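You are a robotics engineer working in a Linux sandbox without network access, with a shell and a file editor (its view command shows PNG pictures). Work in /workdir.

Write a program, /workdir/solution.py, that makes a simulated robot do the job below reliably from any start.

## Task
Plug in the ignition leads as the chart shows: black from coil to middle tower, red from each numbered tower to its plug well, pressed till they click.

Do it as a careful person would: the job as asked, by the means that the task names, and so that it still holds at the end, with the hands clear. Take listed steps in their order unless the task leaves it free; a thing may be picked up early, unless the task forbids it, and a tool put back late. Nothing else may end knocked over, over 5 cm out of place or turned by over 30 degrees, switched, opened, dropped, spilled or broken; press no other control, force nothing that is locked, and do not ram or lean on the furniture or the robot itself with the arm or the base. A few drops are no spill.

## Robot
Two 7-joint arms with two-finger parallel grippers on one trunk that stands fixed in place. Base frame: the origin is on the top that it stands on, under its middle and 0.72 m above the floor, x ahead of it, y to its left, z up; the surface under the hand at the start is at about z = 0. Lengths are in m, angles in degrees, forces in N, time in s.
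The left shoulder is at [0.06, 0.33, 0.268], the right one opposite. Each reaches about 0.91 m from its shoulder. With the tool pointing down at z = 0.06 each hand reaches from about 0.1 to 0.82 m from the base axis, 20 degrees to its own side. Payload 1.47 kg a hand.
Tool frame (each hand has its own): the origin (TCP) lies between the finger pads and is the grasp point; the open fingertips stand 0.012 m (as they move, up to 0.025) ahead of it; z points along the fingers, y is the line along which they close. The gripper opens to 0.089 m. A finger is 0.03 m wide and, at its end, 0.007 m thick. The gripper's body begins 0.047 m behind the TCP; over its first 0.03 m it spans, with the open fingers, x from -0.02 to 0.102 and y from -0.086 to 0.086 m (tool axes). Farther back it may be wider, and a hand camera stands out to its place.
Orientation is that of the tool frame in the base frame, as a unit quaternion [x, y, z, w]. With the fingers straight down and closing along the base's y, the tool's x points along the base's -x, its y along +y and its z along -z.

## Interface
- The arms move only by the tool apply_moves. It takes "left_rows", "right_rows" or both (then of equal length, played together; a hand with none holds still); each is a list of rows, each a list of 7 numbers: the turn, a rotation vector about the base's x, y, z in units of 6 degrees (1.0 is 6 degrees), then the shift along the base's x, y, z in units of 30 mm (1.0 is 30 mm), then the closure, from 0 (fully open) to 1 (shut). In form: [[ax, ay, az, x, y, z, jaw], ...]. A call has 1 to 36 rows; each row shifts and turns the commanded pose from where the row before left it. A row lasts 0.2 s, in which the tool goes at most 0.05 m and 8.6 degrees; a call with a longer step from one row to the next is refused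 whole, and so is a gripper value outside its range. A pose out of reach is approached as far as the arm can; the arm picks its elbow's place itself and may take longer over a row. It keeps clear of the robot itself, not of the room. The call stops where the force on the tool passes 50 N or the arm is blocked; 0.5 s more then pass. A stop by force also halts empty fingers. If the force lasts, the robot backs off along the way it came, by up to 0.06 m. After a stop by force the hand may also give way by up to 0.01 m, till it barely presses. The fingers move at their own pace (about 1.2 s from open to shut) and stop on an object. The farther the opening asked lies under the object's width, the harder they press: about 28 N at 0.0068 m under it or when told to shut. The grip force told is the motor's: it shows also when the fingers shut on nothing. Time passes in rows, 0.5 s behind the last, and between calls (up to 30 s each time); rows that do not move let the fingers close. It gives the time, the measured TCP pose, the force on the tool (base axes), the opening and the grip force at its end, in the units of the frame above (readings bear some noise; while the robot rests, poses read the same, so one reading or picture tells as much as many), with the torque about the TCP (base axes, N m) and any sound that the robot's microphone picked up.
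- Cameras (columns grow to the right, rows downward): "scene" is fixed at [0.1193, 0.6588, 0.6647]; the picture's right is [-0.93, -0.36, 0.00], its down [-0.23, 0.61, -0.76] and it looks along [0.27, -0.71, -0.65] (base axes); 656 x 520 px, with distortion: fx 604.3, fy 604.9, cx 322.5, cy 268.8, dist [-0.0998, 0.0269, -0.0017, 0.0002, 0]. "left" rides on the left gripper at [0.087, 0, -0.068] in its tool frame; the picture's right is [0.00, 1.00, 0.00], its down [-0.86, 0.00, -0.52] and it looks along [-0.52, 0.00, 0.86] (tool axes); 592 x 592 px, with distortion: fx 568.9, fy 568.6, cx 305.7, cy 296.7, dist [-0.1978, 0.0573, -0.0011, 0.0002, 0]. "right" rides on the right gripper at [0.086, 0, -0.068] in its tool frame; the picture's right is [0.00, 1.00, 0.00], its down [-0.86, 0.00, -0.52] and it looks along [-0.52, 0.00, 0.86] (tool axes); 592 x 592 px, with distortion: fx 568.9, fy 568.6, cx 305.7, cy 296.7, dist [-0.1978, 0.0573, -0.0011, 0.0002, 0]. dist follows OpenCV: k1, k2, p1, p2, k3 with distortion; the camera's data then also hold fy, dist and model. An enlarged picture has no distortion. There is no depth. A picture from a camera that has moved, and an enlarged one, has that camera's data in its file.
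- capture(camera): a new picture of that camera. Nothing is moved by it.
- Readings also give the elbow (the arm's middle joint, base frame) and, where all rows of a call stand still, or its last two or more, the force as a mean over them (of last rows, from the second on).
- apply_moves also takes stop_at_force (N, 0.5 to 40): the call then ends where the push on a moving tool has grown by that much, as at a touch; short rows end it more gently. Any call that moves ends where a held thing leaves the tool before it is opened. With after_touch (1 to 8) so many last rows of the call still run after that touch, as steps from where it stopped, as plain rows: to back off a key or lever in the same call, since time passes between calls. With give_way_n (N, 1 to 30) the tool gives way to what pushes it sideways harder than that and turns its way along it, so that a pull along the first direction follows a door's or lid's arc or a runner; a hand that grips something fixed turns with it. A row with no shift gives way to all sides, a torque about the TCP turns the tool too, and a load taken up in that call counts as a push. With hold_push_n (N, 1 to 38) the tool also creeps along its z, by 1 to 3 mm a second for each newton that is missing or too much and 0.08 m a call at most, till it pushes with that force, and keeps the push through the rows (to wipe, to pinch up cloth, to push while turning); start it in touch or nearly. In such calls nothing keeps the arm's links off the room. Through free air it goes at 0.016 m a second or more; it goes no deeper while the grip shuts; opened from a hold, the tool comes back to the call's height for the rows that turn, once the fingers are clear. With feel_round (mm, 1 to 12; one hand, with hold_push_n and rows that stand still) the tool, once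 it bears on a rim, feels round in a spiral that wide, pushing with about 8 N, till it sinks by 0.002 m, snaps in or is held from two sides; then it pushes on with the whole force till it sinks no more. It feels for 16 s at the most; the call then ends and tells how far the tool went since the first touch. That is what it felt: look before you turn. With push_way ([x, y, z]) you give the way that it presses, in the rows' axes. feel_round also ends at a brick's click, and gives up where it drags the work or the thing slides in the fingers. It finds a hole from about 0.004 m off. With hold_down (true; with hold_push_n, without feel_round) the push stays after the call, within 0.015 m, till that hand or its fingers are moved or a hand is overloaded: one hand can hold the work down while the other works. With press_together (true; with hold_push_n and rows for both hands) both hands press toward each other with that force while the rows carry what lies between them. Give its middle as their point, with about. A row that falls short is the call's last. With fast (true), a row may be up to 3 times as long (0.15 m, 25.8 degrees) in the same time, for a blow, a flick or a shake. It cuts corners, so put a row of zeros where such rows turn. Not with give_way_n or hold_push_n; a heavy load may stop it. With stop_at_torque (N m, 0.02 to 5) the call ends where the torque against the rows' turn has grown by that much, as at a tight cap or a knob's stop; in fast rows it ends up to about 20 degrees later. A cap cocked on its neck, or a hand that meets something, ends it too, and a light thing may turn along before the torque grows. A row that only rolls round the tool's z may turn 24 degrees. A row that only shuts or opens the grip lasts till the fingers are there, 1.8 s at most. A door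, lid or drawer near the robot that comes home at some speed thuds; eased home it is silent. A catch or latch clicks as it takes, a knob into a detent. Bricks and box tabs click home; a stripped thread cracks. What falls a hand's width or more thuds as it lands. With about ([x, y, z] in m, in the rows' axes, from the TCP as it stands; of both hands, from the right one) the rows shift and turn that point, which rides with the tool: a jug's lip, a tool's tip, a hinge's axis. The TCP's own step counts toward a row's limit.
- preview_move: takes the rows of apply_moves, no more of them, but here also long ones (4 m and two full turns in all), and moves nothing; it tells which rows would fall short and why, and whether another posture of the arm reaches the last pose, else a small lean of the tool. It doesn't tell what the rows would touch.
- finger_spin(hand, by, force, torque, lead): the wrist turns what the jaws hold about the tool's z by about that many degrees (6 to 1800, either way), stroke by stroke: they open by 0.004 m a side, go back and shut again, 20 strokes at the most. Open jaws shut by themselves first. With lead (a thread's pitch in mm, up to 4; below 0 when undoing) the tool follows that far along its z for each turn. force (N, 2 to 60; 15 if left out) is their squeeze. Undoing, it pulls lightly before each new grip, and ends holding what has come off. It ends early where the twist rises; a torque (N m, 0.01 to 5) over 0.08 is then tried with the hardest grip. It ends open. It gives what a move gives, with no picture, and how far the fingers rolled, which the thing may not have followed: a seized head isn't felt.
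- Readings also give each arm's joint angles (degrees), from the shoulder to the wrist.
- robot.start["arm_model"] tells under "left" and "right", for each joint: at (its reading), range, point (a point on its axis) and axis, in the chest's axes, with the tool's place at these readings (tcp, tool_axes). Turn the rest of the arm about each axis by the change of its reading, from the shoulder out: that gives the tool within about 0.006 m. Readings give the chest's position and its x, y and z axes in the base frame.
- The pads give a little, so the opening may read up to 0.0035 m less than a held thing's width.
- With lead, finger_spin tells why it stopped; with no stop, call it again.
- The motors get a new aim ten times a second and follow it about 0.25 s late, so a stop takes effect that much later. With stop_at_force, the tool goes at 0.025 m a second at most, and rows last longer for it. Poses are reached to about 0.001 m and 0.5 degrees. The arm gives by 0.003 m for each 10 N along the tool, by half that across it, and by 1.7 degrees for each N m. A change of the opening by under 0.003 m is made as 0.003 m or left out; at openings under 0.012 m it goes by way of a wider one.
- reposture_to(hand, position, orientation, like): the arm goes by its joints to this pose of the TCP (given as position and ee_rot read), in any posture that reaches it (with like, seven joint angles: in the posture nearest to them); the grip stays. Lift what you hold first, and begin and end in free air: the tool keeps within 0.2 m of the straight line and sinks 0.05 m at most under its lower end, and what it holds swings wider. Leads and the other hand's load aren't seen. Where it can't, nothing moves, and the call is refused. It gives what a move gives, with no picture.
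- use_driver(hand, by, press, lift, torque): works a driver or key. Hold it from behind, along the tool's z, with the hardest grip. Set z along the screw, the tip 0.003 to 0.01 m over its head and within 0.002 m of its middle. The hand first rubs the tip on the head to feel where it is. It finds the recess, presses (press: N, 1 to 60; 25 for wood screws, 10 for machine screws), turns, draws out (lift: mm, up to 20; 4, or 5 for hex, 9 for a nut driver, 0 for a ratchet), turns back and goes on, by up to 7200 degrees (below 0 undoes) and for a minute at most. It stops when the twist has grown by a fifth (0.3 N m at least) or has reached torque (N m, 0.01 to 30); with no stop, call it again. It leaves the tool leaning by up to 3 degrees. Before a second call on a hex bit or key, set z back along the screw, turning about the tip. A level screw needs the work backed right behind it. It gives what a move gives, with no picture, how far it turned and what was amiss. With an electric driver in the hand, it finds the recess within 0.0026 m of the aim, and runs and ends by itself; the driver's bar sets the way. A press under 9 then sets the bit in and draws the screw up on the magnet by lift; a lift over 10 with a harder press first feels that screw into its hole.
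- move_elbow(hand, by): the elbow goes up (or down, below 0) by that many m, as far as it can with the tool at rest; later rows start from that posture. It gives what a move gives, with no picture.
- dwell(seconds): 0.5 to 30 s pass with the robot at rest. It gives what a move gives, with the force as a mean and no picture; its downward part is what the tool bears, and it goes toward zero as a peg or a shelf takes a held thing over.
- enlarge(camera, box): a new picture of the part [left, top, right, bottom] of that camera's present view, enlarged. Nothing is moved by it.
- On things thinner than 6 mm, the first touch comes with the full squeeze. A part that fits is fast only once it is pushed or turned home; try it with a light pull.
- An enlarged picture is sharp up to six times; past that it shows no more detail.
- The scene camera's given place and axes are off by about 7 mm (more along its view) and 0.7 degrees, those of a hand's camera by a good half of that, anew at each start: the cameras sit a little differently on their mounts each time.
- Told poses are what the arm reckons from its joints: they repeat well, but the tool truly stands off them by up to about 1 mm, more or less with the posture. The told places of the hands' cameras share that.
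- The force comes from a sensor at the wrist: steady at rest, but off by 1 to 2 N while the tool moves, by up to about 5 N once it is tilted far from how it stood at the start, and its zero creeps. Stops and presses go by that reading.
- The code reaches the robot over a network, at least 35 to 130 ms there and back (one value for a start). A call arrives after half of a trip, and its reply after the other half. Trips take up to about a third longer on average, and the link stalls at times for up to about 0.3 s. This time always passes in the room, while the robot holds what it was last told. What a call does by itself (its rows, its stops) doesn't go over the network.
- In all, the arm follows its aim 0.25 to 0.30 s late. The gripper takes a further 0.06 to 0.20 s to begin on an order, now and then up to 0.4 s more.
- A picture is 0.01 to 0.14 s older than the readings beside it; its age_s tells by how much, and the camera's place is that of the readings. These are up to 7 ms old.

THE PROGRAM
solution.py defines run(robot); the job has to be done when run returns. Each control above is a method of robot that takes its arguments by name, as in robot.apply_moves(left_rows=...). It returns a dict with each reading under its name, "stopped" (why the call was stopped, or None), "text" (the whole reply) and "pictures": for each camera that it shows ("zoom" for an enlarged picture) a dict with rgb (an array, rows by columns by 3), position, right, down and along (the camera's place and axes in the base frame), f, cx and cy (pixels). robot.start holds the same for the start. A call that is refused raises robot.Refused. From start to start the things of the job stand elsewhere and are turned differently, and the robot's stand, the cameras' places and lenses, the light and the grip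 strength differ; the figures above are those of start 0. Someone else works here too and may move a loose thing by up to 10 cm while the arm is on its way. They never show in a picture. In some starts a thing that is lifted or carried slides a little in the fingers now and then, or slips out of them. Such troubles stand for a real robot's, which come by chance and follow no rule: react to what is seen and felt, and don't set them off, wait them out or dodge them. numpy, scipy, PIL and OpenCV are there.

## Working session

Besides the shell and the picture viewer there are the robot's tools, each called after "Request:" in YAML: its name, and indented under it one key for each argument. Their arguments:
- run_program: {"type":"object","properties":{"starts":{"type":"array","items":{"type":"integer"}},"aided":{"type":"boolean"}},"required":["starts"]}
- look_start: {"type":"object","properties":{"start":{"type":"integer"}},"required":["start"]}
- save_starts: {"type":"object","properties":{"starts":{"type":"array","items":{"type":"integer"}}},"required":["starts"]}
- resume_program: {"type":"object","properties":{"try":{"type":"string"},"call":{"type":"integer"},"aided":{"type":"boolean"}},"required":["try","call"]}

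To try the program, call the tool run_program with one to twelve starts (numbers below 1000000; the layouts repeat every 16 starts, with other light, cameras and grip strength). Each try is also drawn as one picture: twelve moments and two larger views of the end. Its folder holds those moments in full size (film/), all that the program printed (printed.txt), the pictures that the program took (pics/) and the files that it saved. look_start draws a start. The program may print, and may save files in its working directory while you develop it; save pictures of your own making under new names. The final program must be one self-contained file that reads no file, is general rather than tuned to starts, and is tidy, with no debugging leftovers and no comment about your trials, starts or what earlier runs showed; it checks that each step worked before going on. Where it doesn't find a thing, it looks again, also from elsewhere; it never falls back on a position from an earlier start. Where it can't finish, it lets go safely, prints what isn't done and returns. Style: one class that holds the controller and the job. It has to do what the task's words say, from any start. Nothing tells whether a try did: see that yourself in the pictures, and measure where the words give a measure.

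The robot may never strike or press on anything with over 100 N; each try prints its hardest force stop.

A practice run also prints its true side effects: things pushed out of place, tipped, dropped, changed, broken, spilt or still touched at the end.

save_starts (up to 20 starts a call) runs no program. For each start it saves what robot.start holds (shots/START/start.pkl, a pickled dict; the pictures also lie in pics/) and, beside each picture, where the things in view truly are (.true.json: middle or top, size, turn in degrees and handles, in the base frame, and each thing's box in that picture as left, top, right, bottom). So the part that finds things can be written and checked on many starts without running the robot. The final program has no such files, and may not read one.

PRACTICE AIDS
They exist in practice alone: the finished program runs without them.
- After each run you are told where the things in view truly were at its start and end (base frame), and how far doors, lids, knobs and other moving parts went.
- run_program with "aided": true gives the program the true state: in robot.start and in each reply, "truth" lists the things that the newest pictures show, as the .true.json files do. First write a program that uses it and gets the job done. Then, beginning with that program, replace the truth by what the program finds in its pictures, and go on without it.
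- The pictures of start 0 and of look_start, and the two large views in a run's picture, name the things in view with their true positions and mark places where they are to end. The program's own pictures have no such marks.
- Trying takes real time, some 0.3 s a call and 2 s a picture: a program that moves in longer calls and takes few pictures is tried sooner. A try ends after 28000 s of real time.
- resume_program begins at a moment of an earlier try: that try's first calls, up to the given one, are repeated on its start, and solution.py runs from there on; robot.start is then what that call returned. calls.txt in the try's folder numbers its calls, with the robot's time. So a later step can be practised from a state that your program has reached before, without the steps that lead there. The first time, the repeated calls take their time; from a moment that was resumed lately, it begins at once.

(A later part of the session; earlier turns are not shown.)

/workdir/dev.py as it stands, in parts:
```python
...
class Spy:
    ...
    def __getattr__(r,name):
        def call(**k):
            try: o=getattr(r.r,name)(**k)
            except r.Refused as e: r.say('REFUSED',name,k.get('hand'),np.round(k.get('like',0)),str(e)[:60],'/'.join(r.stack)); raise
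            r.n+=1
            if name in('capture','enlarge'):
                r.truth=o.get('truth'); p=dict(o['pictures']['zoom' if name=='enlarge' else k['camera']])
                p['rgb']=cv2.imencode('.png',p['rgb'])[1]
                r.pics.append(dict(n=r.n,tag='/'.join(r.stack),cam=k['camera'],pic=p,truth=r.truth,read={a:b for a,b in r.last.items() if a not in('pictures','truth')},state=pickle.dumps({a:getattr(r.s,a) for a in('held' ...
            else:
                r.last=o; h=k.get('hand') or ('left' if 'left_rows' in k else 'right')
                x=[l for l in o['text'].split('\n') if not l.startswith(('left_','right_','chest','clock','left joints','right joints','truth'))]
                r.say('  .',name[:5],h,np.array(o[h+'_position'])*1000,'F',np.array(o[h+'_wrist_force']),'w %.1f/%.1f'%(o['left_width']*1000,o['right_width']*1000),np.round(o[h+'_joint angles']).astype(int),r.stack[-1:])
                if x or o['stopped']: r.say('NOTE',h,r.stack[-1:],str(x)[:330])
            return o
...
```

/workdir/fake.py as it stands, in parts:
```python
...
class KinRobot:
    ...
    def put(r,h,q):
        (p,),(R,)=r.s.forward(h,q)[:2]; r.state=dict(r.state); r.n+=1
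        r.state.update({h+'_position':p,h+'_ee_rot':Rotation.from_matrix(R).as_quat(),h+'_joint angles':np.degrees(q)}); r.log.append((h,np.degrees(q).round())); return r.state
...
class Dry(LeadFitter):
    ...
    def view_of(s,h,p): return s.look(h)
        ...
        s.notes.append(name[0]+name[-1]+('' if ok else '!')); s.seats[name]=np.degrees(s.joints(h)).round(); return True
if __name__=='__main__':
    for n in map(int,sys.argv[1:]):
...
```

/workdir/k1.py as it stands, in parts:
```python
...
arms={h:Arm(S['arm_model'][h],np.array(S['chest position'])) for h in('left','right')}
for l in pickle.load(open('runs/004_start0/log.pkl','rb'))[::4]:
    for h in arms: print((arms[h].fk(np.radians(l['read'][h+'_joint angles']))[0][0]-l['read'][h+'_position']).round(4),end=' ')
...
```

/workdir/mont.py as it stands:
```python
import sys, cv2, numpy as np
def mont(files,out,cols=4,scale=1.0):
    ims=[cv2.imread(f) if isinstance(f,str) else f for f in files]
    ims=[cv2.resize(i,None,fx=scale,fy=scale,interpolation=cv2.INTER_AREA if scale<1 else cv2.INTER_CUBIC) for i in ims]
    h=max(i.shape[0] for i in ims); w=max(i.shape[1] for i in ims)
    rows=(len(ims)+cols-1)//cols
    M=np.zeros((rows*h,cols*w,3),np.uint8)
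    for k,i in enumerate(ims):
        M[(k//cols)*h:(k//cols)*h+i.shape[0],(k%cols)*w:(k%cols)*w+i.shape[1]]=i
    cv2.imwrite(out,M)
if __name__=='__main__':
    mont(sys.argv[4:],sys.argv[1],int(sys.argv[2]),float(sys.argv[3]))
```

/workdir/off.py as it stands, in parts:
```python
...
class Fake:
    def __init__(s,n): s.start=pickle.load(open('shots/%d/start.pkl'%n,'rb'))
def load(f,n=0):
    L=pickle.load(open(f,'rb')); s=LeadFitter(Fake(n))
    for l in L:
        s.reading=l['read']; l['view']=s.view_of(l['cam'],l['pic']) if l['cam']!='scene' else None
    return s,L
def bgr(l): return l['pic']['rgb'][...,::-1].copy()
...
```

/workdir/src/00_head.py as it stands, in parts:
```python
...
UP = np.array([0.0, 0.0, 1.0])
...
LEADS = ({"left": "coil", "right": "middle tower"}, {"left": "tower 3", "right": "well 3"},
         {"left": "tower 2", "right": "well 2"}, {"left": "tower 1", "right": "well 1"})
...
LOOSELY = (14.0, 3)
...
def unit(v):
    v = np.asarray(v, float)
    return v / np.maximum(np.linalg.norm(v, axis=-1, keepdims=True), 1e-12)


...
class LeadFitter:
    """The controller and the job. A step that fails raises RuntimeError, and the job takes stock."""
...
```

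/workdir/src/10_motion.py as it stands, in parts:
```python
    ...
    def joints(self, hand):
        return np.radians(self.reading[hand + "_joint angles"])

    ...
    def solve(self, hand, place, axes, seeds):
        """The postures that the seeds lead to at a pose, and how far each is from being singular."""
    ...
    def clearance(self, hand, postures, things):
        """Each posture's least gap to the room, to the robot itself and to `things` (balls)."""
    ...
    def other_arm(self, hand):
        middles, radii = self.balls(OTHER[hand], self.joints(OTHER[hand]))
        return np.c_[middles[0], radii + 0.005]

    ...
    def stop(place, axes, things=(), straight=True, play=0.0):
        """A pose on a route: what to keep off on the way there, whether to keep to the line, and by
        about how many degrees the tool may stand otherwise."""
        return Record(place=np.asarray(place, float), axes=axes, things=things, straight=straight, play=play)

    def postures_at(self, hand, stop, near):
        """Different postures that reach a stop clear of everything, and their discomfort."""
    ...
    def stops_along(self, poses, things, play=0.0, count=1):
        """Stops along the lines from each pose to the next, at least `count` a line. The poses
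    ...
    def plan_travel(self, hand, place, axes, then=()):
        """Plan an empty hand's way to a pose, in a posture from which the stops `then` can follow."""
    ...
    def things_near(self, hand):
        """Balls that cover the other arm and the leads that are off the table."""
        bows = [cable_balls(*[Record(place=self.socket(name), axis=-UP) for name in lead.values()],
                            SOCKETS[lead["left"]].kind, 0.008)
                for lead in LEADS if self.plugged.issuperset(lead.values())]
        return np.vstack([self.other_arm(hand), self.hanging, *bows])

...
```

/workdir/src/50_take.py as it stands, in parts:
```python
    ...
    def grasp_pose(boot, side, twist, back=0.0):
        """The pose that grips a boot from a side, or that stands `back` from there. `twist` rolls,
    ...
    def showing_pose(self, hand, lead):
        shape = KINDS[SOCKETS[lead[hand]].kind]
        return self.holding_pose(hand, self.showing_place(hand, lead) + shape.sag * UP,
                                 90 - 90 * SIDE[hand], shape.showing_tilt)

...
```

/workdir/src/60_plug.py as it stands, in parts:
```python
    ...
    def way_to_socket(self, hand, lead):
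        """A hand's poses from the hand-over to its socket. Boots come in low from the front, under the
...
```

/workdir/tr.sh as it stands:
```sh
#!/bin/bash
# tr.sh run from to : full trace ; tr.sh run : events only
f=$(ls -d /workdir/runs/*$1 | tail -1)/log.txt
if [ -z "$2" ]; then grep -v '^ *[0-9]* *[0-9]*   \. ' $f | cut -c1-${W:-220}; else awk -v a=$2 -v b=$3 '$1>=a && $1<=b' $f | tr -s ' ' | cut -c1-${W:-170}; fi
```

View /workdir/runs/012_start2/film.png

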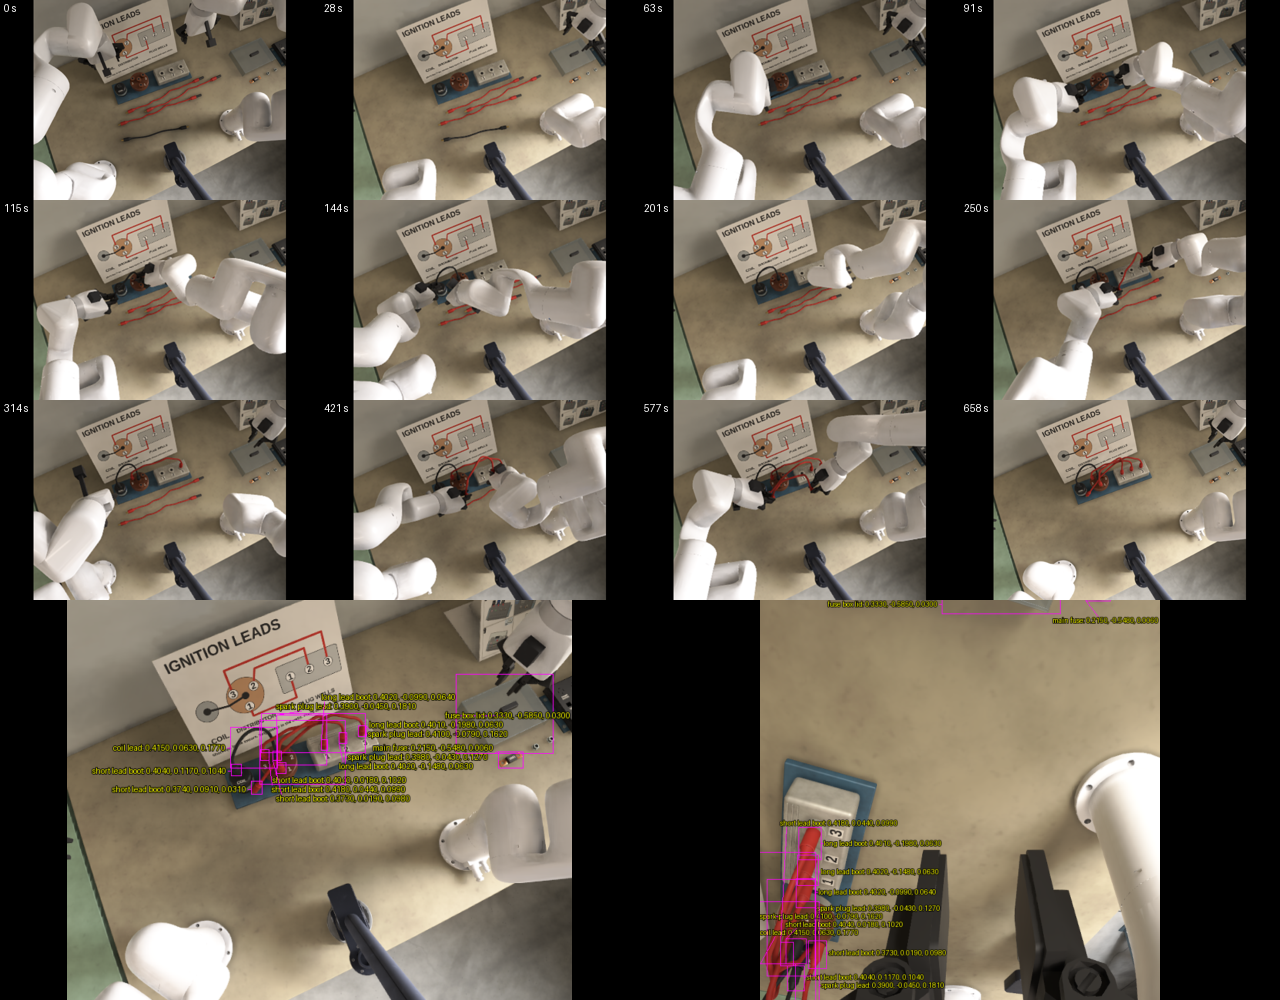

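```bash
cd /workdir && W=170 ./tr.sh 012_start0 | grep -v -e '< approach' -e '< take' -e '> take ' -e 'lying_boots' -e 'force on the tool changed' -e '> press' | awk '$1<300' | tr -s ' '
cat > pk.py <<'EOF'
"""load a run's log.pkl"""
from off import *
def load_run(name):
    d=sorted(glob.glob('runs/*'+name))[-1]; L=pickle.load(open(d+'/log.pkl','rb')); n=int(d.split('start')[-1])
    s=LeadFitter(Fake(n if glob.glob('shots/%d'%n) else n%16))
    for l in L: l['pic']['rgb']=cv2.imdecode(l['pic']['rgb'],1)
    return s,L
def at(s,l):
    for k,v in pickle.loads(l['state']).items(): setattr(s,k,v)
    s.reading=l['read']; return s.view_of(l['cam'],l['pic'])
if __name__=='__main__':
    s,L=load_run(sys.argv[1]); sel=sys.argv[4:]; ims=[]
    for l in L:
        if any((str(l['n'])==x) if x.isdigit() else l['tag'].endswith(x) for x in sel):
            im=cv2.resize(bgr(l),(592,592)); cv2.putText(im,'%d %s'%(l['n'],l['cam']),(5,40),0,1.4,(0,255,255),3); ims.append(im)
    mont(ims,'v/a.png',int(sys.argv[2]),float(sys.argv[3]))
EOF
python3 pk.py 012_start2 6 0.42 aim
```

```text
 0 0 > calibrate
 23 36 fit_rig (array([420.1, 59.4, 0. ]), np.float64(-99.81)) {'left': array([-0.4, -2.9, -2.7, 3.3, 1. , 0.4]), 'right': array([ 5.2, -1.9, -9.4, -1.5, 3.7, 
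 23 36 > pick_up
 32 54 fit 2 black [ 159.2 -175.8 10. ] [ -5.4 -99.8 3.8] 0.68 err(ax,lat,deep) [ 0.4 -0.3 1. ] ang [-0.6 2.2]
 32 54 fit 1 black [ 159.3 -175.8 8.5] [ -5.3 -99.9 0. ] 0.72 err(ax,lat,deep) [ 0.3 -0.2 -0.5] ang [-0.6 0. ]
 34 56 fit 2 black [ 159.2 -175.7 9.8] [ -5.4 -99.8 4.1] 0.68 err(ax,lat,deep) [ 0.3 -0.3 0.8] ang [-0.6 2.4]
 34 56 fit 1 black [ 159.3 -175.7 8.5] [ -5.3 -99.9 0. ] 0.73 err(ax,lat,deep) [ 0.2 -0.2 -0.5] ang [-0.6 -0. ]
 37 62 > take_hanging left
 43 77 boots_around [('black', [312, 134, 160], 0.79)]
 46 83 fit 2 black [314.4 135.6 164.8] [ 11.9 66.6 -73.7] 0.77 err(ax,lat,deep) [-0.9 -0.4 -0.8] ang [-1.8 -1.3]
 48 84 fit 2 black [314.8 136.1 165.3] [ 12.2 66.4 -73.8] 0.78 err(ax,lat,deep) [-0.9 -0.9 -0.2] ang [-2. -1.3]
 50 88 > plug right
 61 106 > aim right middle tower
 63 106 fit 2 black [430.7 119.2 115.1] [ -1.7 -2.4 -100. ] 0.62 err(ax,lat,deep) [-0.6 0.4 0.8] ang [1.8 0.8]
 64 107 aim (2, array([ 0.5, -0.1])) grip [-1.2 -0.8 0.8] piv 1.9 rig [419.9 60. 0. ] -99.8 ([0.42, 0.06, 0.046], -100.0)
 71 116 < tip_showing 0.0044
 73 119 NOTE right ['press_home'] ['heard: snap']
 79 126 < tip_showing 0.0
 79 126 seat [('black', array([ 0.1, -0.1, -0.5]))]
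 79 126 < press_home True
 81 130 > plug left
 88 141 > aim left coil
 90 141 fit 2 black [446.9 216.6 117.4] [ -1.7 4.4 -99.9] 0.51 err(ax,lat,deep) [-0.9 0.4 -0.8] ang [0.9 0.5]
 91 143 aim (2, array([ 0.3, -0.3])) grip [0.2 0.2 2.8] piv 3.1 rig [420.2 59.8 0. ] -99.8 ([0.42, 0.06, 0.046], -100.0)
 97 150 < tip_showing 0.0048000000000000004
 99 153 NOTE left ['press_home'] ['heard: snap']
103 157 < tip_showing 0.0
103 157 seat [('black', array([-0.5, 0.5, -0.5]))]
103 157 < press_home True
107 166 > pick_up
120 186 fit 2 long [ 293.8 -203.7 7.4] [ -4.2 -99.9 -1. ] 0.72 err(ax,lat,deep) [ 0.7 0. -1.6] ang [ 1.3 -0.6]
120 186 fit 1 long [ 293.8 -203.4 8.5] [ -4.3 -99.9 0. ] 0.76 err(ax,lat,deep) [ 0.4 0. -0.5] ang [1.2 0. ]
122 188 fit 2 long [ 293.8 -203.9 8.2] [ -4.3 -99.9 -0.9] 0.73 err(ax,lat,deep) [ 0.9 0. -0.8] ang [ 1.2 -0.5]
122 188 fit 1 long [ 293.8 -203.8 8.5] [ -4.3 -99.9 0. ] 0.77 err(ax,lat,deep) [ 0.8 0. -0.5] ang [ 1.2 -0. ]
125 193 > take_hanging left
131 209 boots_around [('short', [308, 115, 165], 0.82), ('short', [297, 159, 96], 0.66)]
135 218 fit 2 short [311.4 117.9 170.2] [ 5.4 30.1 -95.2] 0.81 err(ax,lat,deep) [-1.3 0. 0.3] ang [-0.6 2.3]
137 219 fit 2 short [311.6 118.1 170.5] [ 5.3 29.8 -95.3] 0.82 err(ax,lat,deep) [-1.5 -0.2 0.6] ang [-0.5 2.1]
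139 223 > plug right
141 226 REFUSED reposture_to right [ -4. -40. 67. 167. 130. 13. 93.] it found no way there; nothing moved plug/carry
146 235 > aim right well 3
148 235 fit 2 long [393.1 -93.9 102.9] [ -3.4 -2.8 -99.9] 0.61 err(ax,lat,deep) [0.2 0.4 1.2] ang [1.3 0.9]
149 236 aim (2, array([ 0. , -0.2])) grip [-0.1 0.4 1.4] piv 2.6 rig [420.1 59.7 0. ] -99.8 ([0.42, 0.06, 0.046], -100.0)
155 246 < tip_showing 0.0118
160 253 NOTE right ['press_home'] ['heard: snap']
164 258 < tip_showing 0.0002
164 258 seat [('long', array([ 0.4, 1. , -0.5]))]
164 258 < press_home True
166 262 > plug left
167 265 TROUBLE the right arm did not get to its place plug/park
167 265 > plug left
168 266 NOTE right ['park'] ['stops so far: 1, the hardest at 56 N', 'stopped (right hand): the force on the tool passed its limit at 56 N (the readings are from after 
168 266 TROUBLE the right arm did not get to its place plug/park
168 266 > plug left
169 268 NOTE right ['park'] ['stops so far: 1, the hardest at 56 N']
170 270 NOTE left ['carry'] ['stops so far: 1, the hardest at 56 N']
171 272 NOTE left ['carry'] ['stops so far: 1, the hardest at 56 N']
172 273 NOTE left ['carry'] ['stops so far: 1, the hardest at 56 N']
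173 275 NOTE left ['plug'] ['stops so far: 1, the hardest at 56 N']
174 277 NOTE right ['look_at'] ['stops so far: 1, the hardest at 56 N']
174 277 REFUSED reposture_to right [ 28. 2. 34. 129. -41. 34. -105.] it found no way there; nothing moved plug/look_at
175 282 NOTE right ['look_at'] ['stops so far: 1, the hardest at 56 N']
176 282 > aim left tower 3
178 282 fit 2 short [440.2 150.7 116.1] [ 2.8 -6.7 -99.7] 0.19 err(ax,lat,deep) [-4.6 -0.6 2.6] ang [ -0.5 -36.5]
178 282 fit 1 short [450.2 145.4 112.7] [ -0.8 -1.8 -100. ] 0.52 err(ax,lat,deep) [-1. -1.9 -8.4] ang [ -1.2 -33.9]
179 284 NOTE left ['aim'] ['stops so far: 1, the hardest at 56 N']
179 284 aim (2, array([9.])) grip [-1.9 -1.6 2.7] piv 0.1 rig [416.9 68. 0. ] -99.8 ([0.438, 0.033, 0.046], -94.0)
180 287 NOTE left ['press_home'] ['stops so far: 1, the hardest at 56 N']
181 288 NOTE left ['press_home'] ['stops so far: 1, the hardest at 56 N']
182 289 NOTE left ['press_home'] ['stops so far: 1, the hardest at 56 N']
183 290 NOTE left ['press_home'] ['stops so far: 1, the hardest at 56 N']
184 292 NOTE left ['press_home'] ['stops so far: 1, the hardest at 56 N']
185 293 NOTE left ['press_home'] ['stops so far: 1, the hardest at 56 N']
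186 294 NOTE left ['press_home'] ['stops so far: 1, the hardest at 56 N']
187 294 < tip_showing 0.0
187 294 seat [('short', array([-7.6, 3.8, -7. ]))]
187 294 < press_home True
188 296 NOTE left ['let_go'] ['stops so far: 1, the hardest at 56 N']
189 298 NOTE left ['let_go'] ['stops so far: 1, the hardest at 56 N']
190 300 NOTE right ['park'] ['stops so far: 1, the hardest at 56 N']
191 303 NOTE right ['park'] ['stops so far: 1, the hardest at 56 N']
192 306 NOTE left ['park'] ['stops so far: 1, the hardest at 56 N']
192 306 > pick_up
193 309 NOTE left ['survey'] ['stops so far: 1, the hardest at 56 N']
194 312 NOTE left ['survey'] ['stops so far: 1, the hardest at 56 N']
195 315 NOTE left ['survey'] ['stops so far: 1, the hardest at 56 N']
196 316 NOTE left ['survey'] ['stops so far: 1, the hardest at 56 N']
198 318 NOTE right ['survey'] ['stops so far: 1, the hardest at 56 N']
199 320 NOTE right ['survey'] ['stops so far: 1, the hardest at 56 N']
201 324 NOTE right ['park'] ['stops so far: 1, the hardest at 56 N']
202 326 NOTE left ['take'] ['stops so far: 1, the hardest at 56 N']
203 330 NOTE left ['approach'] ['stops so far: 1, the hardest at 56 N']
204 334 NOTE left ['approach'] ['stops so far: 1, the hardest at 56 N']
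205 334 fit 2 short [265.4 262.7 6.2] [ 0.5 100. -1.1] 0.71 err(ax,lat,deep) [-0.8 -0.4 -2.8] ang [-0.3 -0.6]
205 334 fit 1 short [265.3 262.7 8.5] [ 0.2 100. 0. ] 0.77 err(ax,lat,deep) [-0.8 -0.3 -0.5] ang [-0.1 0. ]
206 336 NOTE left ['take'] ['stops so far: 1, the hardest at 56 N']
207 336 fit 2 short [265.4 262.9 7.6] [ 0.5 100. -0.1] 0.69 err(ax,lat,deep) [-0.6 -0.4 -1.4] ang [-0.3 -0.1]
207 336 fit 1 short [265.5 263. 8.5] [ 0.6 100. 0. ] 0.76 err(ax,lat,deep) [-0.5 -0.4 -0.5] ang [-0.3 -0. ]
209 339 NOTE left ['take'] ['stops so far: 1, the hardest at 56 N']
210 341 NOTE left ['pick_up'] ['stops so far: 1, the hardest at 56 N']
210 341 > take_hanging right
211 343 NOTE left ['carry'] ['stops so far: 1, the hardest at 56 N']
212 345 NOTE left ['carry'] ['stops so far: 1, the hardest at 56 N']
213 354 NOTE right ['take_hanging'] ['stops so far: 1, the hardest at 56 N']
214 356 NOTE right ['look_at'] ['stops so far: 1, the hardest at 56 N']
215 356 boots_around [('long', [236, -92, 146], 0.8), ('long', [200, -250, 4], 0.73)]
216 358 NOTE right ['take'] ['stops so far: 1, the hardest at 56 N']
217 362 NOTE right ['approach'] ['stops so far: 1, the hardest at 56 N']
218 364 NOTE right ['approach'] ['stops so far: 1, the hardest at 56 N']
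219 364 fit 2 long [238.4 -94. 147.8] [ -2.1 -18. -98.3] 0.79 err(ax,lat,deep) [-0.7 0.5 0.5] ang [ 0.6 -0.6]
220 366 NOTE right ['take'] ['stops so far: 1, the hardest at 56 N']
221 366 fit 2 long [238.1 -93.7 147.6] [ -2.1 -18.3 -98.3] 0.80 err(ax,lat,deep) [-0.5 0.2 0.2] ang [ 0.6 -0.4]
222 368 NOTE right ['take'] ['stops so far: 1, the hardest at 56 N']
223 369 NOTE right ['take'] ['stops so far: 1, the hardest at 56 N']
223 369 > plug right
224 371 NOTE left ['carry'] ['stops so far: 1, the hardest at 56 N']
225 372 NOTE left ['carry'] ['stops so far: 1, the hardest at 56 N']
226 374 NOTE left ['carry'] ['stops so far: 1, the hardest at 56 N']
227 376 NOTE right ['carry'] ['stops so far: 1, the hardest at 56 N']
228 378 NOTE right ['carry'] ['stops so far: 1, the hardest at 56 N']
229 379 NOTE right ['carry'] ['stops so far: 1, the hardest at 56 N']
230 381 NOTE right ['carry'] ['stops so far: 1, the hardest at 56 N']
231 383 NOTE left ['carry'] ['stops so far: 1, the hardest at 56 N']
232 384 NOTE right ['plug'] ['stops so far: 1, the hardest at 56 N']
232 384 > aim right well 2
234 384 fit 2 long [399.3 -35.9 102. ] [ -2.4 -0.2 -100. ] 0.40 err(ax,lat,deep) [-0. -0.1 -0.4] ang [ 0.1 -0.5]
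234 384 fit 1 long [399. -35.9 101.9] [ -0.5 -0.3 -100. ] 0.62 err(ax,lat,deep) [ 0.1 -0.1 -0.1] ang [ 0.2 -1.5]
235 386 NOTE right ['aim'] ['stops so far: 1, the hardest at 56 N']
235 386 aim (2, array([ 9.6, -1. ])) grip [-0.1 0.4 2.8] piv -0.0 rig [413.1 77.2 0. ] -99.8 ([0.438, 0.033, 0.046], -94.0)
236 388 NOTE right ['press_home'] ['stops so far: 1, the hardest at 56 N']
237 390 NOTE right ['press_home'] ['stops so far: 1, the hardest at 56 N']
238 392 NOTE right ['press_home'] ['stops so far: 1, the hardest at 56 N']
239 392 < tip_showing 0.022000000000000002
240 394 NOTE right ['press_home'] ['stops so far: 1, the hardest at 56 N']
241 396 NOTE right ['press_home'] ['stops so far: 1, the hardest at 56 N']
242 398 NOTE right ['press_home'] ['stops so far: 1, the hardest at 56 N']
243 400 NOTE right ['press_home'] ['stops so far: 1, the hardest at 56 N']
244 402 NOTE right ['press_home'] ['stops so far: 1, the hardest at 56 N']
245 403 NOTE right ['press_home'] ['stops so far: 1, the hardest at 56 N']
246 405 NOTE right ['press_home'] ['stops so far: 1, the hardest at 56 N']
247 406 NOTE right ['press_home'] ['stops so far: 1, the hardest at 56 N']
248 408 NOTE right ['press_home'] ['stops so far: 1, the hardest at 56 N']
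249 409 NOTE right ['press_home'] ['stops so far: 1, the hardest at 56 N']
250 409 < tip_showing 0.022000000000000002
250 409 seat []
250 409 < press_home False
251 412 NOTE right ['plug'] ['stops so far: 1, the hardest at 56 N']
251 412 TROUBLE no click at the well 2 plug
251 412 > plug right
252 414 NOTE right ['carry'] ['stops so far: 1, the hardest at 56 N']
253 415 NOTE left ['carry'] ['stops so far: 1, the hardest at 56 N']
254 417 NOTE right ['plug'] ['stops so far: 1, the hardest at 56 N']
254 417 > aim right well 2
256 417 fit 2 long [394.9 -25.4 101.3] [ -2.3 -0. -100. ] 0.39 err(ax,lat,deep) [ 0.7 0.4 -0.1] ang [ 0. -2.4]
256 417 fit 1 long [395.1 -25.4 101.2] [ -0.8 -0.2 -100. ] 0.63 err(ax,lat,deep) [ 0.8 0.4 -0.3] ang [ 0.1 -3.2]
257 418 NOTE right ['aim'] ['stops so far: 1, the hardest at 56 N']
257 418 aim (2, array([6.2])) grip [-0.3 0.5 2.9] piv 0.4 rig [412.8 83.4 0. ] -99.8 ([0.438, 0.033, 0.046], -94.0)
258 421 NOTE right ['press_home'] ['stops so far: 1, the hardest at 56 N']
259 423 NOTE right ['press_home'] ['stops so far: 1, the hardest at 56 N']
260 425 NOTE right ['press_home'] ['stops so far: 1, the hardest at 56 N']
261 425 < tip_showing 0.0222
262 427 NOTE right ['press_home'] ['stops so far: 1, the hardest at 56 N']
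263 429 NOTE right ['press_home'] ['stops so far: 1, the hardest at 56 N']
264 430 NOTE right ['press_home'] ['stops so far: 1, the hardest at 56 N']
265 432 NOTE right ['press_home'] ['stops so far: 1, the hardest at 56 N']
266 434 NOTE right ['press_home'] ['stops so far: 1, the hardest at 56 N']
267 436 NOTE right ['press_home'] ['stops so far: 1, the hardest at 56 N']
268 437 NOTE right ['press_home'] ['stops so far: 1, the hardest at 56 N']
269 439 NOTE right ['press_home'] ['stops so far: 1, the hardest at 56 N']
270 440 NOTE right ['press_home'] ['stops so far: 1, the hardest at 56 N']
271 442 NOTE right ['press_home'] ['stops so far: 1, the hardest at 56 N']
272 443 NOTE right ['press_home'] ['stops so far: 1, the hardest at 56 N']
273 443 < tip_showing 0.0222
273 443 seat []
273 443 < press_home False
274 446 NOTE right ['plug'] ['stops so far: 1, the hardest at 56 N']
274 446 TROUBLE no click at the well 2 plug
274 446 > plug right
275 447 NOTE right ['carry'] ['stops so far: 1, the hardest at 56 N']
276 449 NOTE left ['carry'] ['stops so far: 1, the hardest at 56 N']
277 450 NOTE left ['carry'] ['stops so far: 1, the hardest at 56 N']
278 451 NOTE left ['carry'] ['stops so far: 1, the hardest at 56 N']
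279 453 NOTE right ['plug'] ['stops so far: 1, the hardest at 56 N']
279 453 > aim right well 2
281 453 fit 2 long [395.2 -20.4 103.4] [ -4.7 -0.5 -99.9] 0.44 err(ax,lat,deep) [-0.5 0.4 -0.3] ang [0.3 0.8]
281 453 fit 1 long [394.9 -20.4 102.4] [ 0. -0.7 -100. ] 0.66 err(ax,lat,deep) [0.6 0.4 0. ] ang [ 0.4 -1.9]
282 454 NOTE right ['aim'] ['stops so far: 1, the hardest at 56 N']
282 454 aim (2, array([0.5])) grip [-0.6 0.2 2.9] piv 0.5 rig [412.8 83.9 0. ] -99.8 ([0.438, 0.033, 0.046], -94.0)
283 456 NOTE right ['press_home'] ['stops so far: 1, the hardest at 56 N']
284 458 NOTE right ['press_home'] ['stops so far: 1, the hardest at 56 N']
285 460 NOTE right ['press_home'] ['stops so far: 1, the hardest at 56 N']
286 460 < tip_showing 0.022000000000000002
287 462 NOTE right ['press_home'] ['stops so far: 1, the hardest at 56 N']
288 464 NOTE right ['press_home'] ['stops so far: 1, the hardest at 56 N']
289 466 NOTE right ['press_home'] ['stops so far: 1, the hardest at 56 N']
290 468 NOTE right ['press_home'] ['stops so far: 1, the hardest at 56 N']
291 469 NOTE right ['press_home'] ['stops so far: 1, the hardest at 56 N']
292 471 NOTE right ['press_home'] ['stops so far: 1, the hardest at 56 N']
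293 473 NOTE right ['press_home'] ['stops so far: 1, the hardest at 56 N']
294 474 NOTE right ['press_home'] ['stops so far: 1, the hardest at 56 N']
295 476 NOTE right ['press_home'] ['stops so far: 1, the hardest at 56 N']
296 477 NOTE right ['press_home'] ['stops so far: 1, the hardest at 56 N']
297 478 NOTE right ['press_home'] ['stops so far: 1, the hardest at 56 N']
298 478 < tip_showing 0.022000000000000002
298 478 seat []
298 478 < press_home False
299 481 NOTE right ['plug'] ['stops so far: 1, the hardest at 56 N']
299 481 TROUBLE no click at the well 2 plug
299 481 > plug right
```

View /workdir/v/a.png

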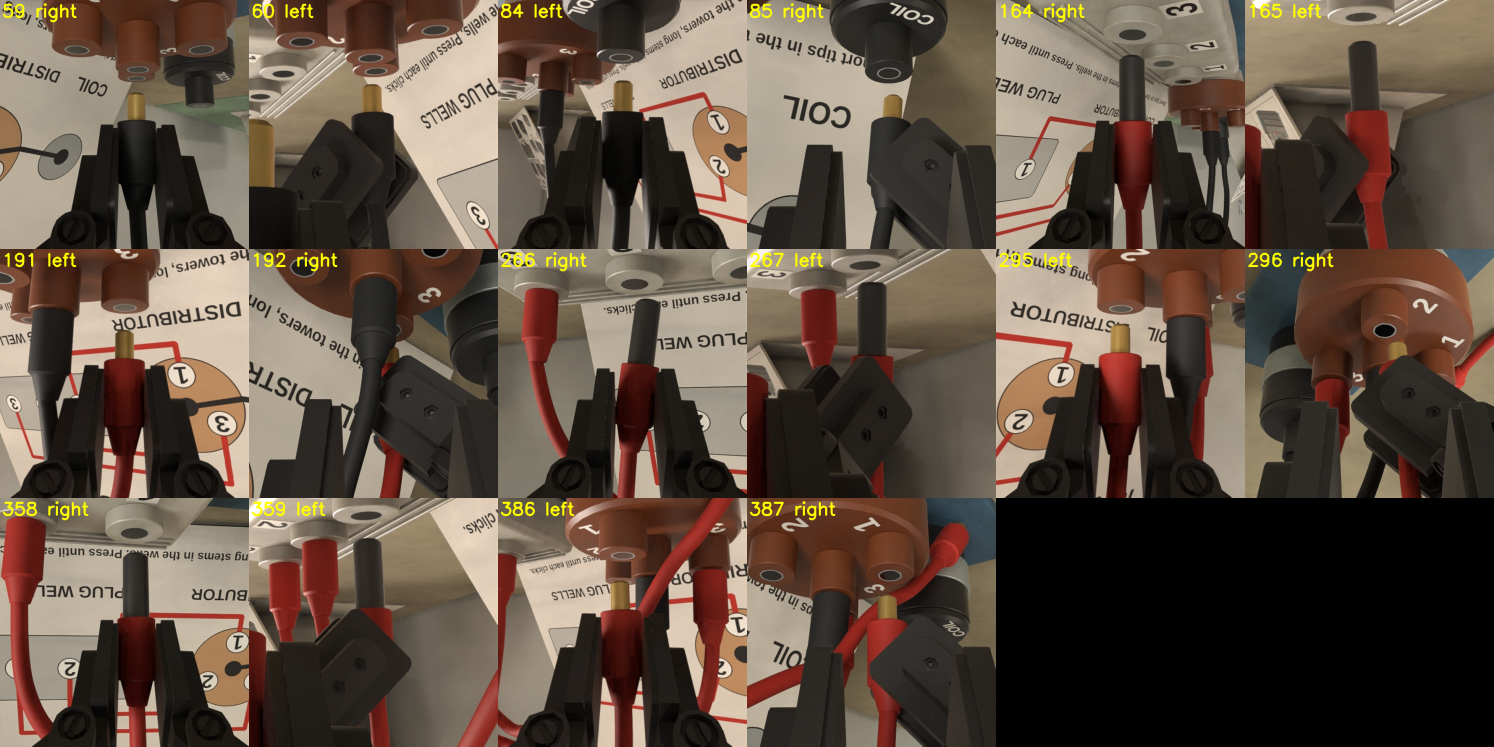

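```bash
cd /workdir && sed -i "s/'right joints','truth'))\]/'right joints','truth','stops so far'))]/" dev.py && sed -i "s/if x or o\['stopped'\]: r.say('NOTE',h,r.stack\[-1:\],str(x)\[:330\])/if x and 'changed by as much' not in str(x): r.say('NOTE',h,r.stack[-1:],str(x)[:230])/" dev.py && ./tr.sh 012_start0 163 175 | grep -v 'stops so far'; ./tr.sh 012_start2 221 232 | grep -v fit; grep -h "approach (" runs/012_start*/log.txt | tr -s ' ' | tr '\n' ';'; ls runs/012_start0/film; F=runs/012_start0/film; python3 mont.py v/a.png 2 0.9 $F/04* $F/05*
```

```text
163 258 . apply right [ 375.8 -102.7 88.4] F [3.5 2. 1.9] w 16.6/16.6 [-32 -36 87 159 156 22 64] ['press_home']
164 258 < tip_showing 0.0002
164 258 seat [('long', array([ 0.4, 1. , -0.5]))]
164 258 < press_home True
165 260 . apply right [ 375.8 -102.7 88.3] F [-0.3 -0.7 -0.8] w 16.6/22.6 [-32 -36 87 159 156 22 64] ['let_go']
166 262 . apply right [ 335. -128.1 104.2] F [-0.2 -0.6 -1. ] w 16.6/22.6 [ -8 -34 66 166 159 14 59] ['let_go']
166 262 > plug left
167 265 . repos right [ 428.7 -128.5 218.2] F [ -6.1 21.7 -40.5] w 16.6/27.4 [-21 -32 36 154 85 48 45] ['park']
167 265 TROUBLE the right arm did not get to its place plug/park
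167 265 > plug left
168 266 . repos right [ 425.1 -133.9 217.6] F [ 0. -0.5 -1.2] w 16.6/35.2 [-20 -31 34 154 82 50 43] ['park']
168 266 TROUBLE the right arm did not get to its place plug/park
168 266 > plug left
169 268 . repos right [ 300. -450.1 300.1] F [ 0.3 -0.5 -0.4] w 16.6/26.6 [-39 -35 5 135 9 88 34] ['park']
170 270 . repos left [344.8 120.9 157. ] F [ 0.1 0. -0.2] w 16.6/26.6 [ 17 8 -21 146 -110 -54 -140] ['carry']
171 272 . repos left [373.3 148.3 148.7] F [ 0.1 -0.5 0. ] w 16.6/26.6 [ 42 -15 -34 153 -126 -16 -92] ['carry']
172 273 . repos left [402.6 176.8 139. ] F [ 0. -1.5 0.2] w 16.6/26.6 [ 69 -28 -63 155 -152 2 -62] ['carry']
173 275 . apply left [435.1 154.1 139.8] F [-1.5 -0.1 0.1] w 16.6/26.6 [ 85 -23 -73 148 -152 3 -58] ['plug']
174 277 . repos right [ 463.7 -285.8 250.6] F [ 0.3 0. -0.1] w 16.6/26.6 [ -6 -17 21 132 -16 61 -36] ['look_at']
174 277 REFUSED reposture_to right [ 28. 2. 34. 129. -41. 34. -105.] it found no way there; nothing moved plug/look_at
175 282 . apply right [346.1 108.4 191.5] F [-0.1 0. -0.1] w 16.6/22.9 [ 24 2 38 129 -41 34 -105] ['look_at']
221 320 lying_boots [('short', [253, 175, 8], 0.71), ('short', [296, 122, 8], 0.71)]
221 320 lying_boots []
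221 320 lying_boots []
221 320 lying_boots [('long', [244, -217, 9], 0.74), ('long', [325, -269, 9], 0.74)]
222 322 . repos left [320. 299.5 342.1] F [-0.3 -0.8 0. ] w 88.8/88.8 [ 46 -53 -19 138 -24 90 67] ['park']
223 324 . repos left [299.5 450.7 299.5] F [0. 0. 0.5] w 88.8/88.8 [ 10 -42 -30 135 -12 89 59] ['park']
223 324 > take right
224 326 . apply right [ 251.4 -170. 397.1] F [ 0.3 -0.2 0.3] w 88.8/28.7 [ 34 -64 14 142 -8 78 43] ['take']
225 347 . repos right [390.8 44. 519.5] F [ 0.1 -0.1 0.5] w 88.8/28.7 [ 45 -30 13 133 73 -5 7] ['approach']
226 349 . repos right [ 242.6 -189.1 270.2] F [0.4 0. 0.4] w 88.8/28.7 [ 52 5 16 124 152 -89 -28] ['approach']
227 350 . repos right [ 242.6 -189. 76.7] F [ 0.4 -0.1 0.4] w 88.8/28.7 [ 60 31 12 130 147 -64 -8] ['approach']
227 350 < approach (0, 0, 18)
229 352 . apply right [ 242.9 -188.4 54.7] F [0.3 0. 0.4] w 88.8/28.7 [ 60 34 11 129 145 -62 -6] ['take']
231 354 . apply right [ 242.2 -187.4 28.2] F [ 0.3 -0.4 4.2] w 88.8/29.0 [ 61 40 11 127 144 -60 -4] ['take']
232 356 . apply right [ 241.6 -187.9 28.4] F [-1.9 0.5 7.3] w 88.8/19.5 [ 61 40 11 127 144 -60 -3] ['take']
232 356 < take True
 31 54 < approach (0, 0, 0); 45 83 < approach (0, 0, 0);119 186 < approach (0, 0, 0);134 218 < approach (0, 0, 0);204 334 < approach (0, 0, 0);218 364 < approach (0, 0, 0); 30 52 < approach (0, 0, 0); 44 79 < approach (0, 0, 0);116 175 < approach (0, 0, 0);133 201 < approach (0, 0, 0);147 227 < approach (30, 0, 0);227 350 < approach (0, 0, 18);242 382 < approach (0, 0, 0);253 406 < approach (0, 0, 0);330 538 < approach (0, 0, 0);345 569 < approach (0, 0, 0);00_0s.png
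01_23s.png
02_60s.png
03_88s.png
04_126s.png
05_157s.png
06_221s.png
07_275s.png
08_381s.png
09_469s.png
10_611s.png
11_650s.png
```

View /workdir/v/a.png

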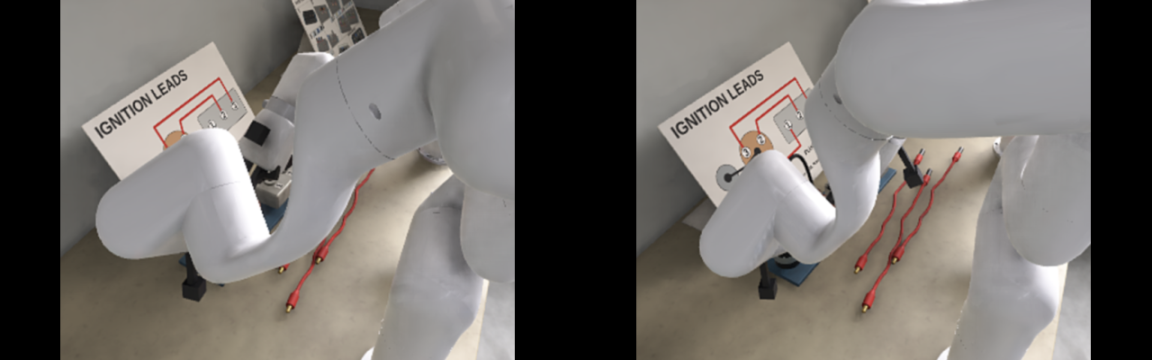

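```bash
cd /workdir && cat > /tmp/t.py <<'EOF'
import sys; sys.path.insert(0,'/workdir')
from pk import *
import fake
s0,L=load_run('012_start2'); l=[l for l in L if l['n']==221][0]
s=fake.Dry(2); st=pickle.loads(l['state'])
for k,v in st.items(): setattr(s,k,v)
s.robot.state=dict(l['read']); s.reading=s.robot.put('left',np.radians([10,-42,-30,135,-12,89,59]))
s.verbose=2
b=Record(kind='long',place=np.array([.244,-.217,.0085]),axis=unit([-.02,-1,0]))
lead=LEADS[2]; h='right'; print(s.heading)
onward=[s.showing_pose(h,lead),*s.way_to_socket(h,lead)]
tw=(0,0,0)
before,grasp=s.grasp_pose(b,UP,tw,.05),s.grasp_pose(b,UP,tw); lifted=grasp[0]+.05*UP,grasp[1]
stops=[s.stop(*before,s.things_near(h)),s.stop(*grasp,s.other_arm(h)),s.stop(*lifted),*s.stops_along([lifted,*onward],(),*LOOSELY)]
for p in stops:
    Q,c=s.postures_at(h,p,s.joints(h)); print(p.place,len(Q),c[:1],np.degrees(Q[:1]).round())
Q=s.solve(h,*grasp,s.postures_at(h,stops[0],s.joints(h))[0])[0]; print(s.clearance(h,Q,())*1000)
EOF
python3 /tmp/t.py
```

```text
{'coil': 30, 'middle tower': 150, 'tower 3': 65, 'well 3': 155, 'tower 2': 130, 'well 2': 75}
[ 0.24 -0.19  0.08] 34 [0.32] [[ 49.  35.  15. 122. 152. -70.  -4.]]
[ 0.24 -0.19  0.03] 22 [0.48] [[103.  17. -44. 146. -12.  61. 157.]]
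[ 0.24 -0.19  0.08] 34 [0.31] [[-39. -25.  98. 147.  -0.  68. 143.]]
[ 0.25 -0.16  0.17] 98 [0.15] [[ -9. -28.  60. 142.   2.  80. 130.]]
[ 0.26 -0.14  0.27] 93 [0.13] [[ 22. -36.  12. 141.  14.  82. 114.]]
[ 0.27 -0.12  0.36] 39 [0.07] [[ 31. -45.   1. 136.  18.  79. 120.]]
[ 0.29 -0.12  0.29] 114 [0.06] [[  -1.  -38.   24.  137. -151.  -48.  -43.]]
[ 0.32 -0.13  0.21] 115 [0.11] [[ 79. -13. -10. 142. 133. -48.  75.]]
[ 0.34 -0.13  0.13] 52 [0.] [[ 63.  10.  12. 148. 109. -51. 151.]]
[ 0.36 -0.14  0.13] 121 [0.2] [[ 57.  17.  14. 139. 115. -57. 133.]]
[ 0.37 -0.14  0.13] 132 [0.05] [[ 79.  14. -13. 138. 121. -47. 134.]]
[ 0.38 -0.14  0.13] 47 [0.03] [[ 34.  13.  33. 147. 100. -52. 151.]]
[11.96 11.96 11.96 11.96 11.96 -9.65 11.96 11.96 11.96 11.96 11.96 11.96 11.96 11.96 11.96 11.96 11.96 11.93 11.96 11.96 11.96 11.96 11.96  8.44  5.49 -1.98 11.96 11.96 -4.07]
```

```bash
cd /workdir && cat >> /tmp/t.py <<'EOF'
import collections
orig=s.leg_is_good; C=collections.Counter()
def lg(hand,a,b,stop):
    r=orig(hand,a,b,stop); C[(tuple((stop.place*100).round().astype(int).tolist()),bool(r))]+=1; return r
s.leg_is_good=lg; s.verbose=0
for k in range(2):
    t=time.time(); r=s.plan_travel(h,*before,stops[1:]); print(r and (r.cost,np.degrees(r.postures).round()),time.time()-t,dict(C)); C.clear()
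EOF
python3 /tmp/t.py | tail -n +15
```

```text
None 2.8913745880126953 {((24, -19, 8), True): 17, ((24, -19, 3), True): 8, ((25, -16, 17), True): 11, ((26, -14, 27), True): 16, ((27, -12, 36), True): 34, ((29, -12, 29), True): 104, ((32, -13, 21), False): 934, ((24, -19, 8), False): 150, ((29, -12, 29), False): 82, ((32, -13, 21), True): 14, ((34, -13, 13), False): 84, ((24, -19, 27), True): 26, ((25, -17, 43), True): 3, ((33, -30, 36), True): 12}
None 2.789668321609497 {((24, -19, 8), False): 146, ((24, -19, 8), True): 17, ((24, -19, 3), True): 7, ((25, -16, 17), True): 11, ((26, -14, 27), True): 16, ((27, -12, 36), True): 34, ((29, -12, 29), True): 90, ((32, -13, 21), False): 862, ((32, -13, 21), True): 29, ((34, -13, 13), False): 165, ((29, -12, 29), False): 77, ((24, -19, 27), True): 27, ((25, -17, 43), True): 5, ((33, -30, 36), True): 10}
```

```bash
cd /workdir && W=75 ./tr.sh 012_start2 360 372 | grep -v NOTE; W=75 ./tr.sh 012_start2 166 172 | grep -v NOTE;  W=75 ./tr.sh 012_start2 193 205 | grep -v NOTE; W=85 ./tr.sh 012_start2 120 125 | grep -v NOTE; grep -h "take'\]" runs/012_start*/log.txt | grep -E ' 2[5-9]\.[0-9 ]\] F' | tr -s ' ' | cut -c1-80
```

```text
360 586 . apply right [ 385.5 -100.8 130.5] F [-0.2 -0.3 0.3] w 16.8/16.8 [
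360 586 aim (2, array([-0.6, -0.1])) grip [-0. 0.6 2.8] piv 0.4 rig [403.2 
360 586 > press_home right well 1
361 589 . apply right [ 385.4 -101.1 118.8] F [-0.4 -0.5 1.4] w 16.8/16.8 [
362 597 . apply right [ 382.7 -102.9 108.4] F [0.5 0.4 1.2] w 16.8/16.8 [ -
363 599 . apply right [ 382.8 -102.6 107.7] F [-3.8 -2.7 13.6] w 16.8/16.8 
364 599 < tip_showing 0.0188
365 601 . apply right [ 383.7 -102.3 104.4] F [-1.4 -1.9 14.2] w 16.8/16.8 
366 602 . apply right [ 384.5 -102.1 100.5] F [-1.8 -1.3 16.3] w 16.8/16.8 
367 604 . apply right [ 384.7 -102.3 98.6] F [-1.6 -1.5 20. ] w 16.8/16.8 [
368 605 . apply right [ 384.9 -102.3 95.8] F [-0.7 -0.6 19. ] w 16.8/16.8 [
369 606 . apply right [ 384.7 -102.2 93.4] F [-0.5 -0.2 18.4] w 16.8/16.8 [
370 607 . apply right [ 385. -102.2 90.8] F [-1. 0.2 18.1] w 16.8/16.8 [ -3
371 608 . apply right [ 385. -102.2 88.9] F [ 0.4 -0.9 20.3] w 16.8/16.8 [ 
372 610 . apply right [ 385.1 -102.3 88.7] F [5.7 2.8 6.6] w 16.8/16.8 [ -3
166 248 . apply right [ 393. -217.2 129. ] F [ 0.3 -0.4 -0.1] w 16.8/16.8 [
166 248 aim (2, array([ 0.3, -0.2])) grip [-1. 0.3 0.8] piv 1.8 rig [402.7 
166 248 > press_home right well 3
167 250 . apply right [ 392.8 -217. 115.4] F [-2.3 -0.2 5. ] w 16.8/16.8 [-
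168 252 . apply right [ 392.5 -217.2 108.4] F [0. 0.1 0.2] w 16.8/16.8 [-14
169 254 . apply right [ 392.5 -217.4 106.1] F [-2.3 -0.2 6.7] w 16.8/16.8 [
170 255 . apply right [ 392.2 -217.2 101.2] F [-0.9 -0.2 6.2] w 16.8/16.8 [
171 257 . apply right [ 392.4 -217.5 99.4] F [-4. -0.5 13.1] w 16.8/16.8 [-
172 257 < tip_showing 0.011600000000000001
193 282 . apply left [402.9 51.6 140.1] F [-2.9 -2.5 0.9] w 16.8/23.8 [-36 
193 282 aim (2, array([0.4])) grip [ 0.1 -0.3 2.7] piv 0.0 rig [402.8 -43.2
193 282 > press_home left tower 3
194 284 . apply left [402.6 52. 126.5] F [-3.2 -2.2 6.3] w 16.8/23.8 [-40 -
195 286 . apply left [402.4 51.9 125. ] F [-4.5 -1.6 11.2] w 16.8/23.8 [-40
196 286 < tip_showing 0.008
197 287 . apply left [402.4 52.1 123.3] F [-4.9 -1.5 11.6] w 16.8/23.8 [-40
198 288 . apply left [402.4 52. 121.9] F [-7.3 -2.1 16.3] w 16.8/23.8 [-40 
199 289 . apply left [402.2 52. 121.6] F [-5.2 -0.8 18.8] w 16.8/23.8 [-40 
200 290 . apply left [402.1 52.2 121.1] F [-4.5 -0.6 23.4] w 16.8/23.8 [-40
201 292 . apply left [402. 52.1 120.4] F [-5.7 0.2 28.6] w 16.8/23.8 [-40 -
202 293 . apply left [401.9 52.1 119.9] F [-5.5 -1. 33. ] w 16.8/23.8 [-40 
203 294 . apply left [402. 52. 118.] F [-4. -0.9 33. ] w 16.8/23.8 [-41 -33
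204 295 . apply left [402.2 51.9 117.1] F [-3.8 -0.7 37.7] w 16.8/23.8 [-41
205 297 . apply left [402.3 51.9 116.9] F [-1.1 -2.2 26.9] w 16.8/23.8 [-41
120 179 . apply right [ 297.2 -325.6 28.4] F [0.6 0.1 0.6] w 88.8/28.7 [ 31 2 0 161 -
121 180 . apply right [ 296.7 -327. 28.3] F [-0.4 -0.2 1. ] w 88.8/16.8 [ 31 2 0 161 
121 180 < take True
122 182 . apply right [ 296.7 -326.6 78. ] F [ 0.3 0.1 -0.5] w 88.8/16.8 [ 32 -10 2 1
122 182 > take_hanging left
123 184 . repos right [ 288.6 -258.2 172.2] F [ 0.2 -0.3 0.2] w 88.8/0.0 [ 40 -24 -3 
124 185 . apply right [ 288.6 -258.2 172.1] F [ 0.3 -0.1 0.3] w 88.8/22.8 [ 40 -24 -3
125 186 . apply right [ 290.4 -250.4 220.3] F [ 0.5 -0.2 0.1] w 88.8/22.8 [ 40 -26 -2
125 186 TROUBLE the right hand has no hold on its boot take_hanging/carry
125 186 > pick_up
 35 59 . apply right [ 161. -146.6 28.1] F [1. 0.7 0.2] w 88.8/29.2 [-38 -34 114
 36 60 . apply right [ 160.3 -146.7 28.5] F [-0.1 0.5 0.9] w 88.8/16.6 [-38 -33 
123 190 . apply right [ 295.2 -174. 28.3] F [1. 0. 0.5] w 88.8/28.9 [ 83 20 -31 
124 192 . apply right [ 295.3 -173.8 28.5] F [0.9 0.4 0.7] w 88.8/16.6 [ 83 20 -
208 338 . apply left [265.3 233.1 28.4] F [ 0.5 -0.5 1. ] w 28.9/88.8 [ 53 9 -3 
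209 339 . apply left [265.1 233. 28.6] F [-0.5 -0.5 1.2] w 16.6/88.8 [ 53 9 -3 1
 34 56 . apply left [168.6 155.8 28.3] F [-0.4 -2.2 -0.3] w 29.0/88.8 [-31 -31 1
 35 57 . apply left [168.5 155.7 28.4] F [-1.7 -2.2 0. ] w 16.8/88.8 [-31 -31 11
120 179 . apply right [ 297.2 -325.6 28.4] F [0.6 0.1 0.6] w 88.8/28.7 [ 31 2 0 
121 180 . apply right [ 296.7 -327. 28.3] F [-0.4 -0.2 1. ] w 88.8/16.8 [ 31 2 0
137 205 . apply right [ 296.9 -295.9 28.3] F [0.6 0.2 0.8] w 88.8/28.7 [ 37 5 0 
138 207 . apply right [ 296.8 -295.9 28.4] F [-0.2 -0.3 1.1] w 88.8/16.8 [ 37 5 
231 354 . apply right [ 242.2 -187.4 28.2] F [ 0.3 -0.4 4.2] w 88.8/29.0 [ 61 40
232 356 . apply right [ 241.6 -187.9 28.4] F [-1.9 0.5 7.3] w 88.8/19.5 [ 61 40 
334 542 . apply left [296.1 92.8 28.3] F [-0.8 -2. 0.1] w 29.0/88.8 [ 75 28 -17 
335 544 . apply left [296. 92.6 28.4] F [-1.2 -2.1 0. ] w 16.8/88.8 [ 75 28 -17 
```

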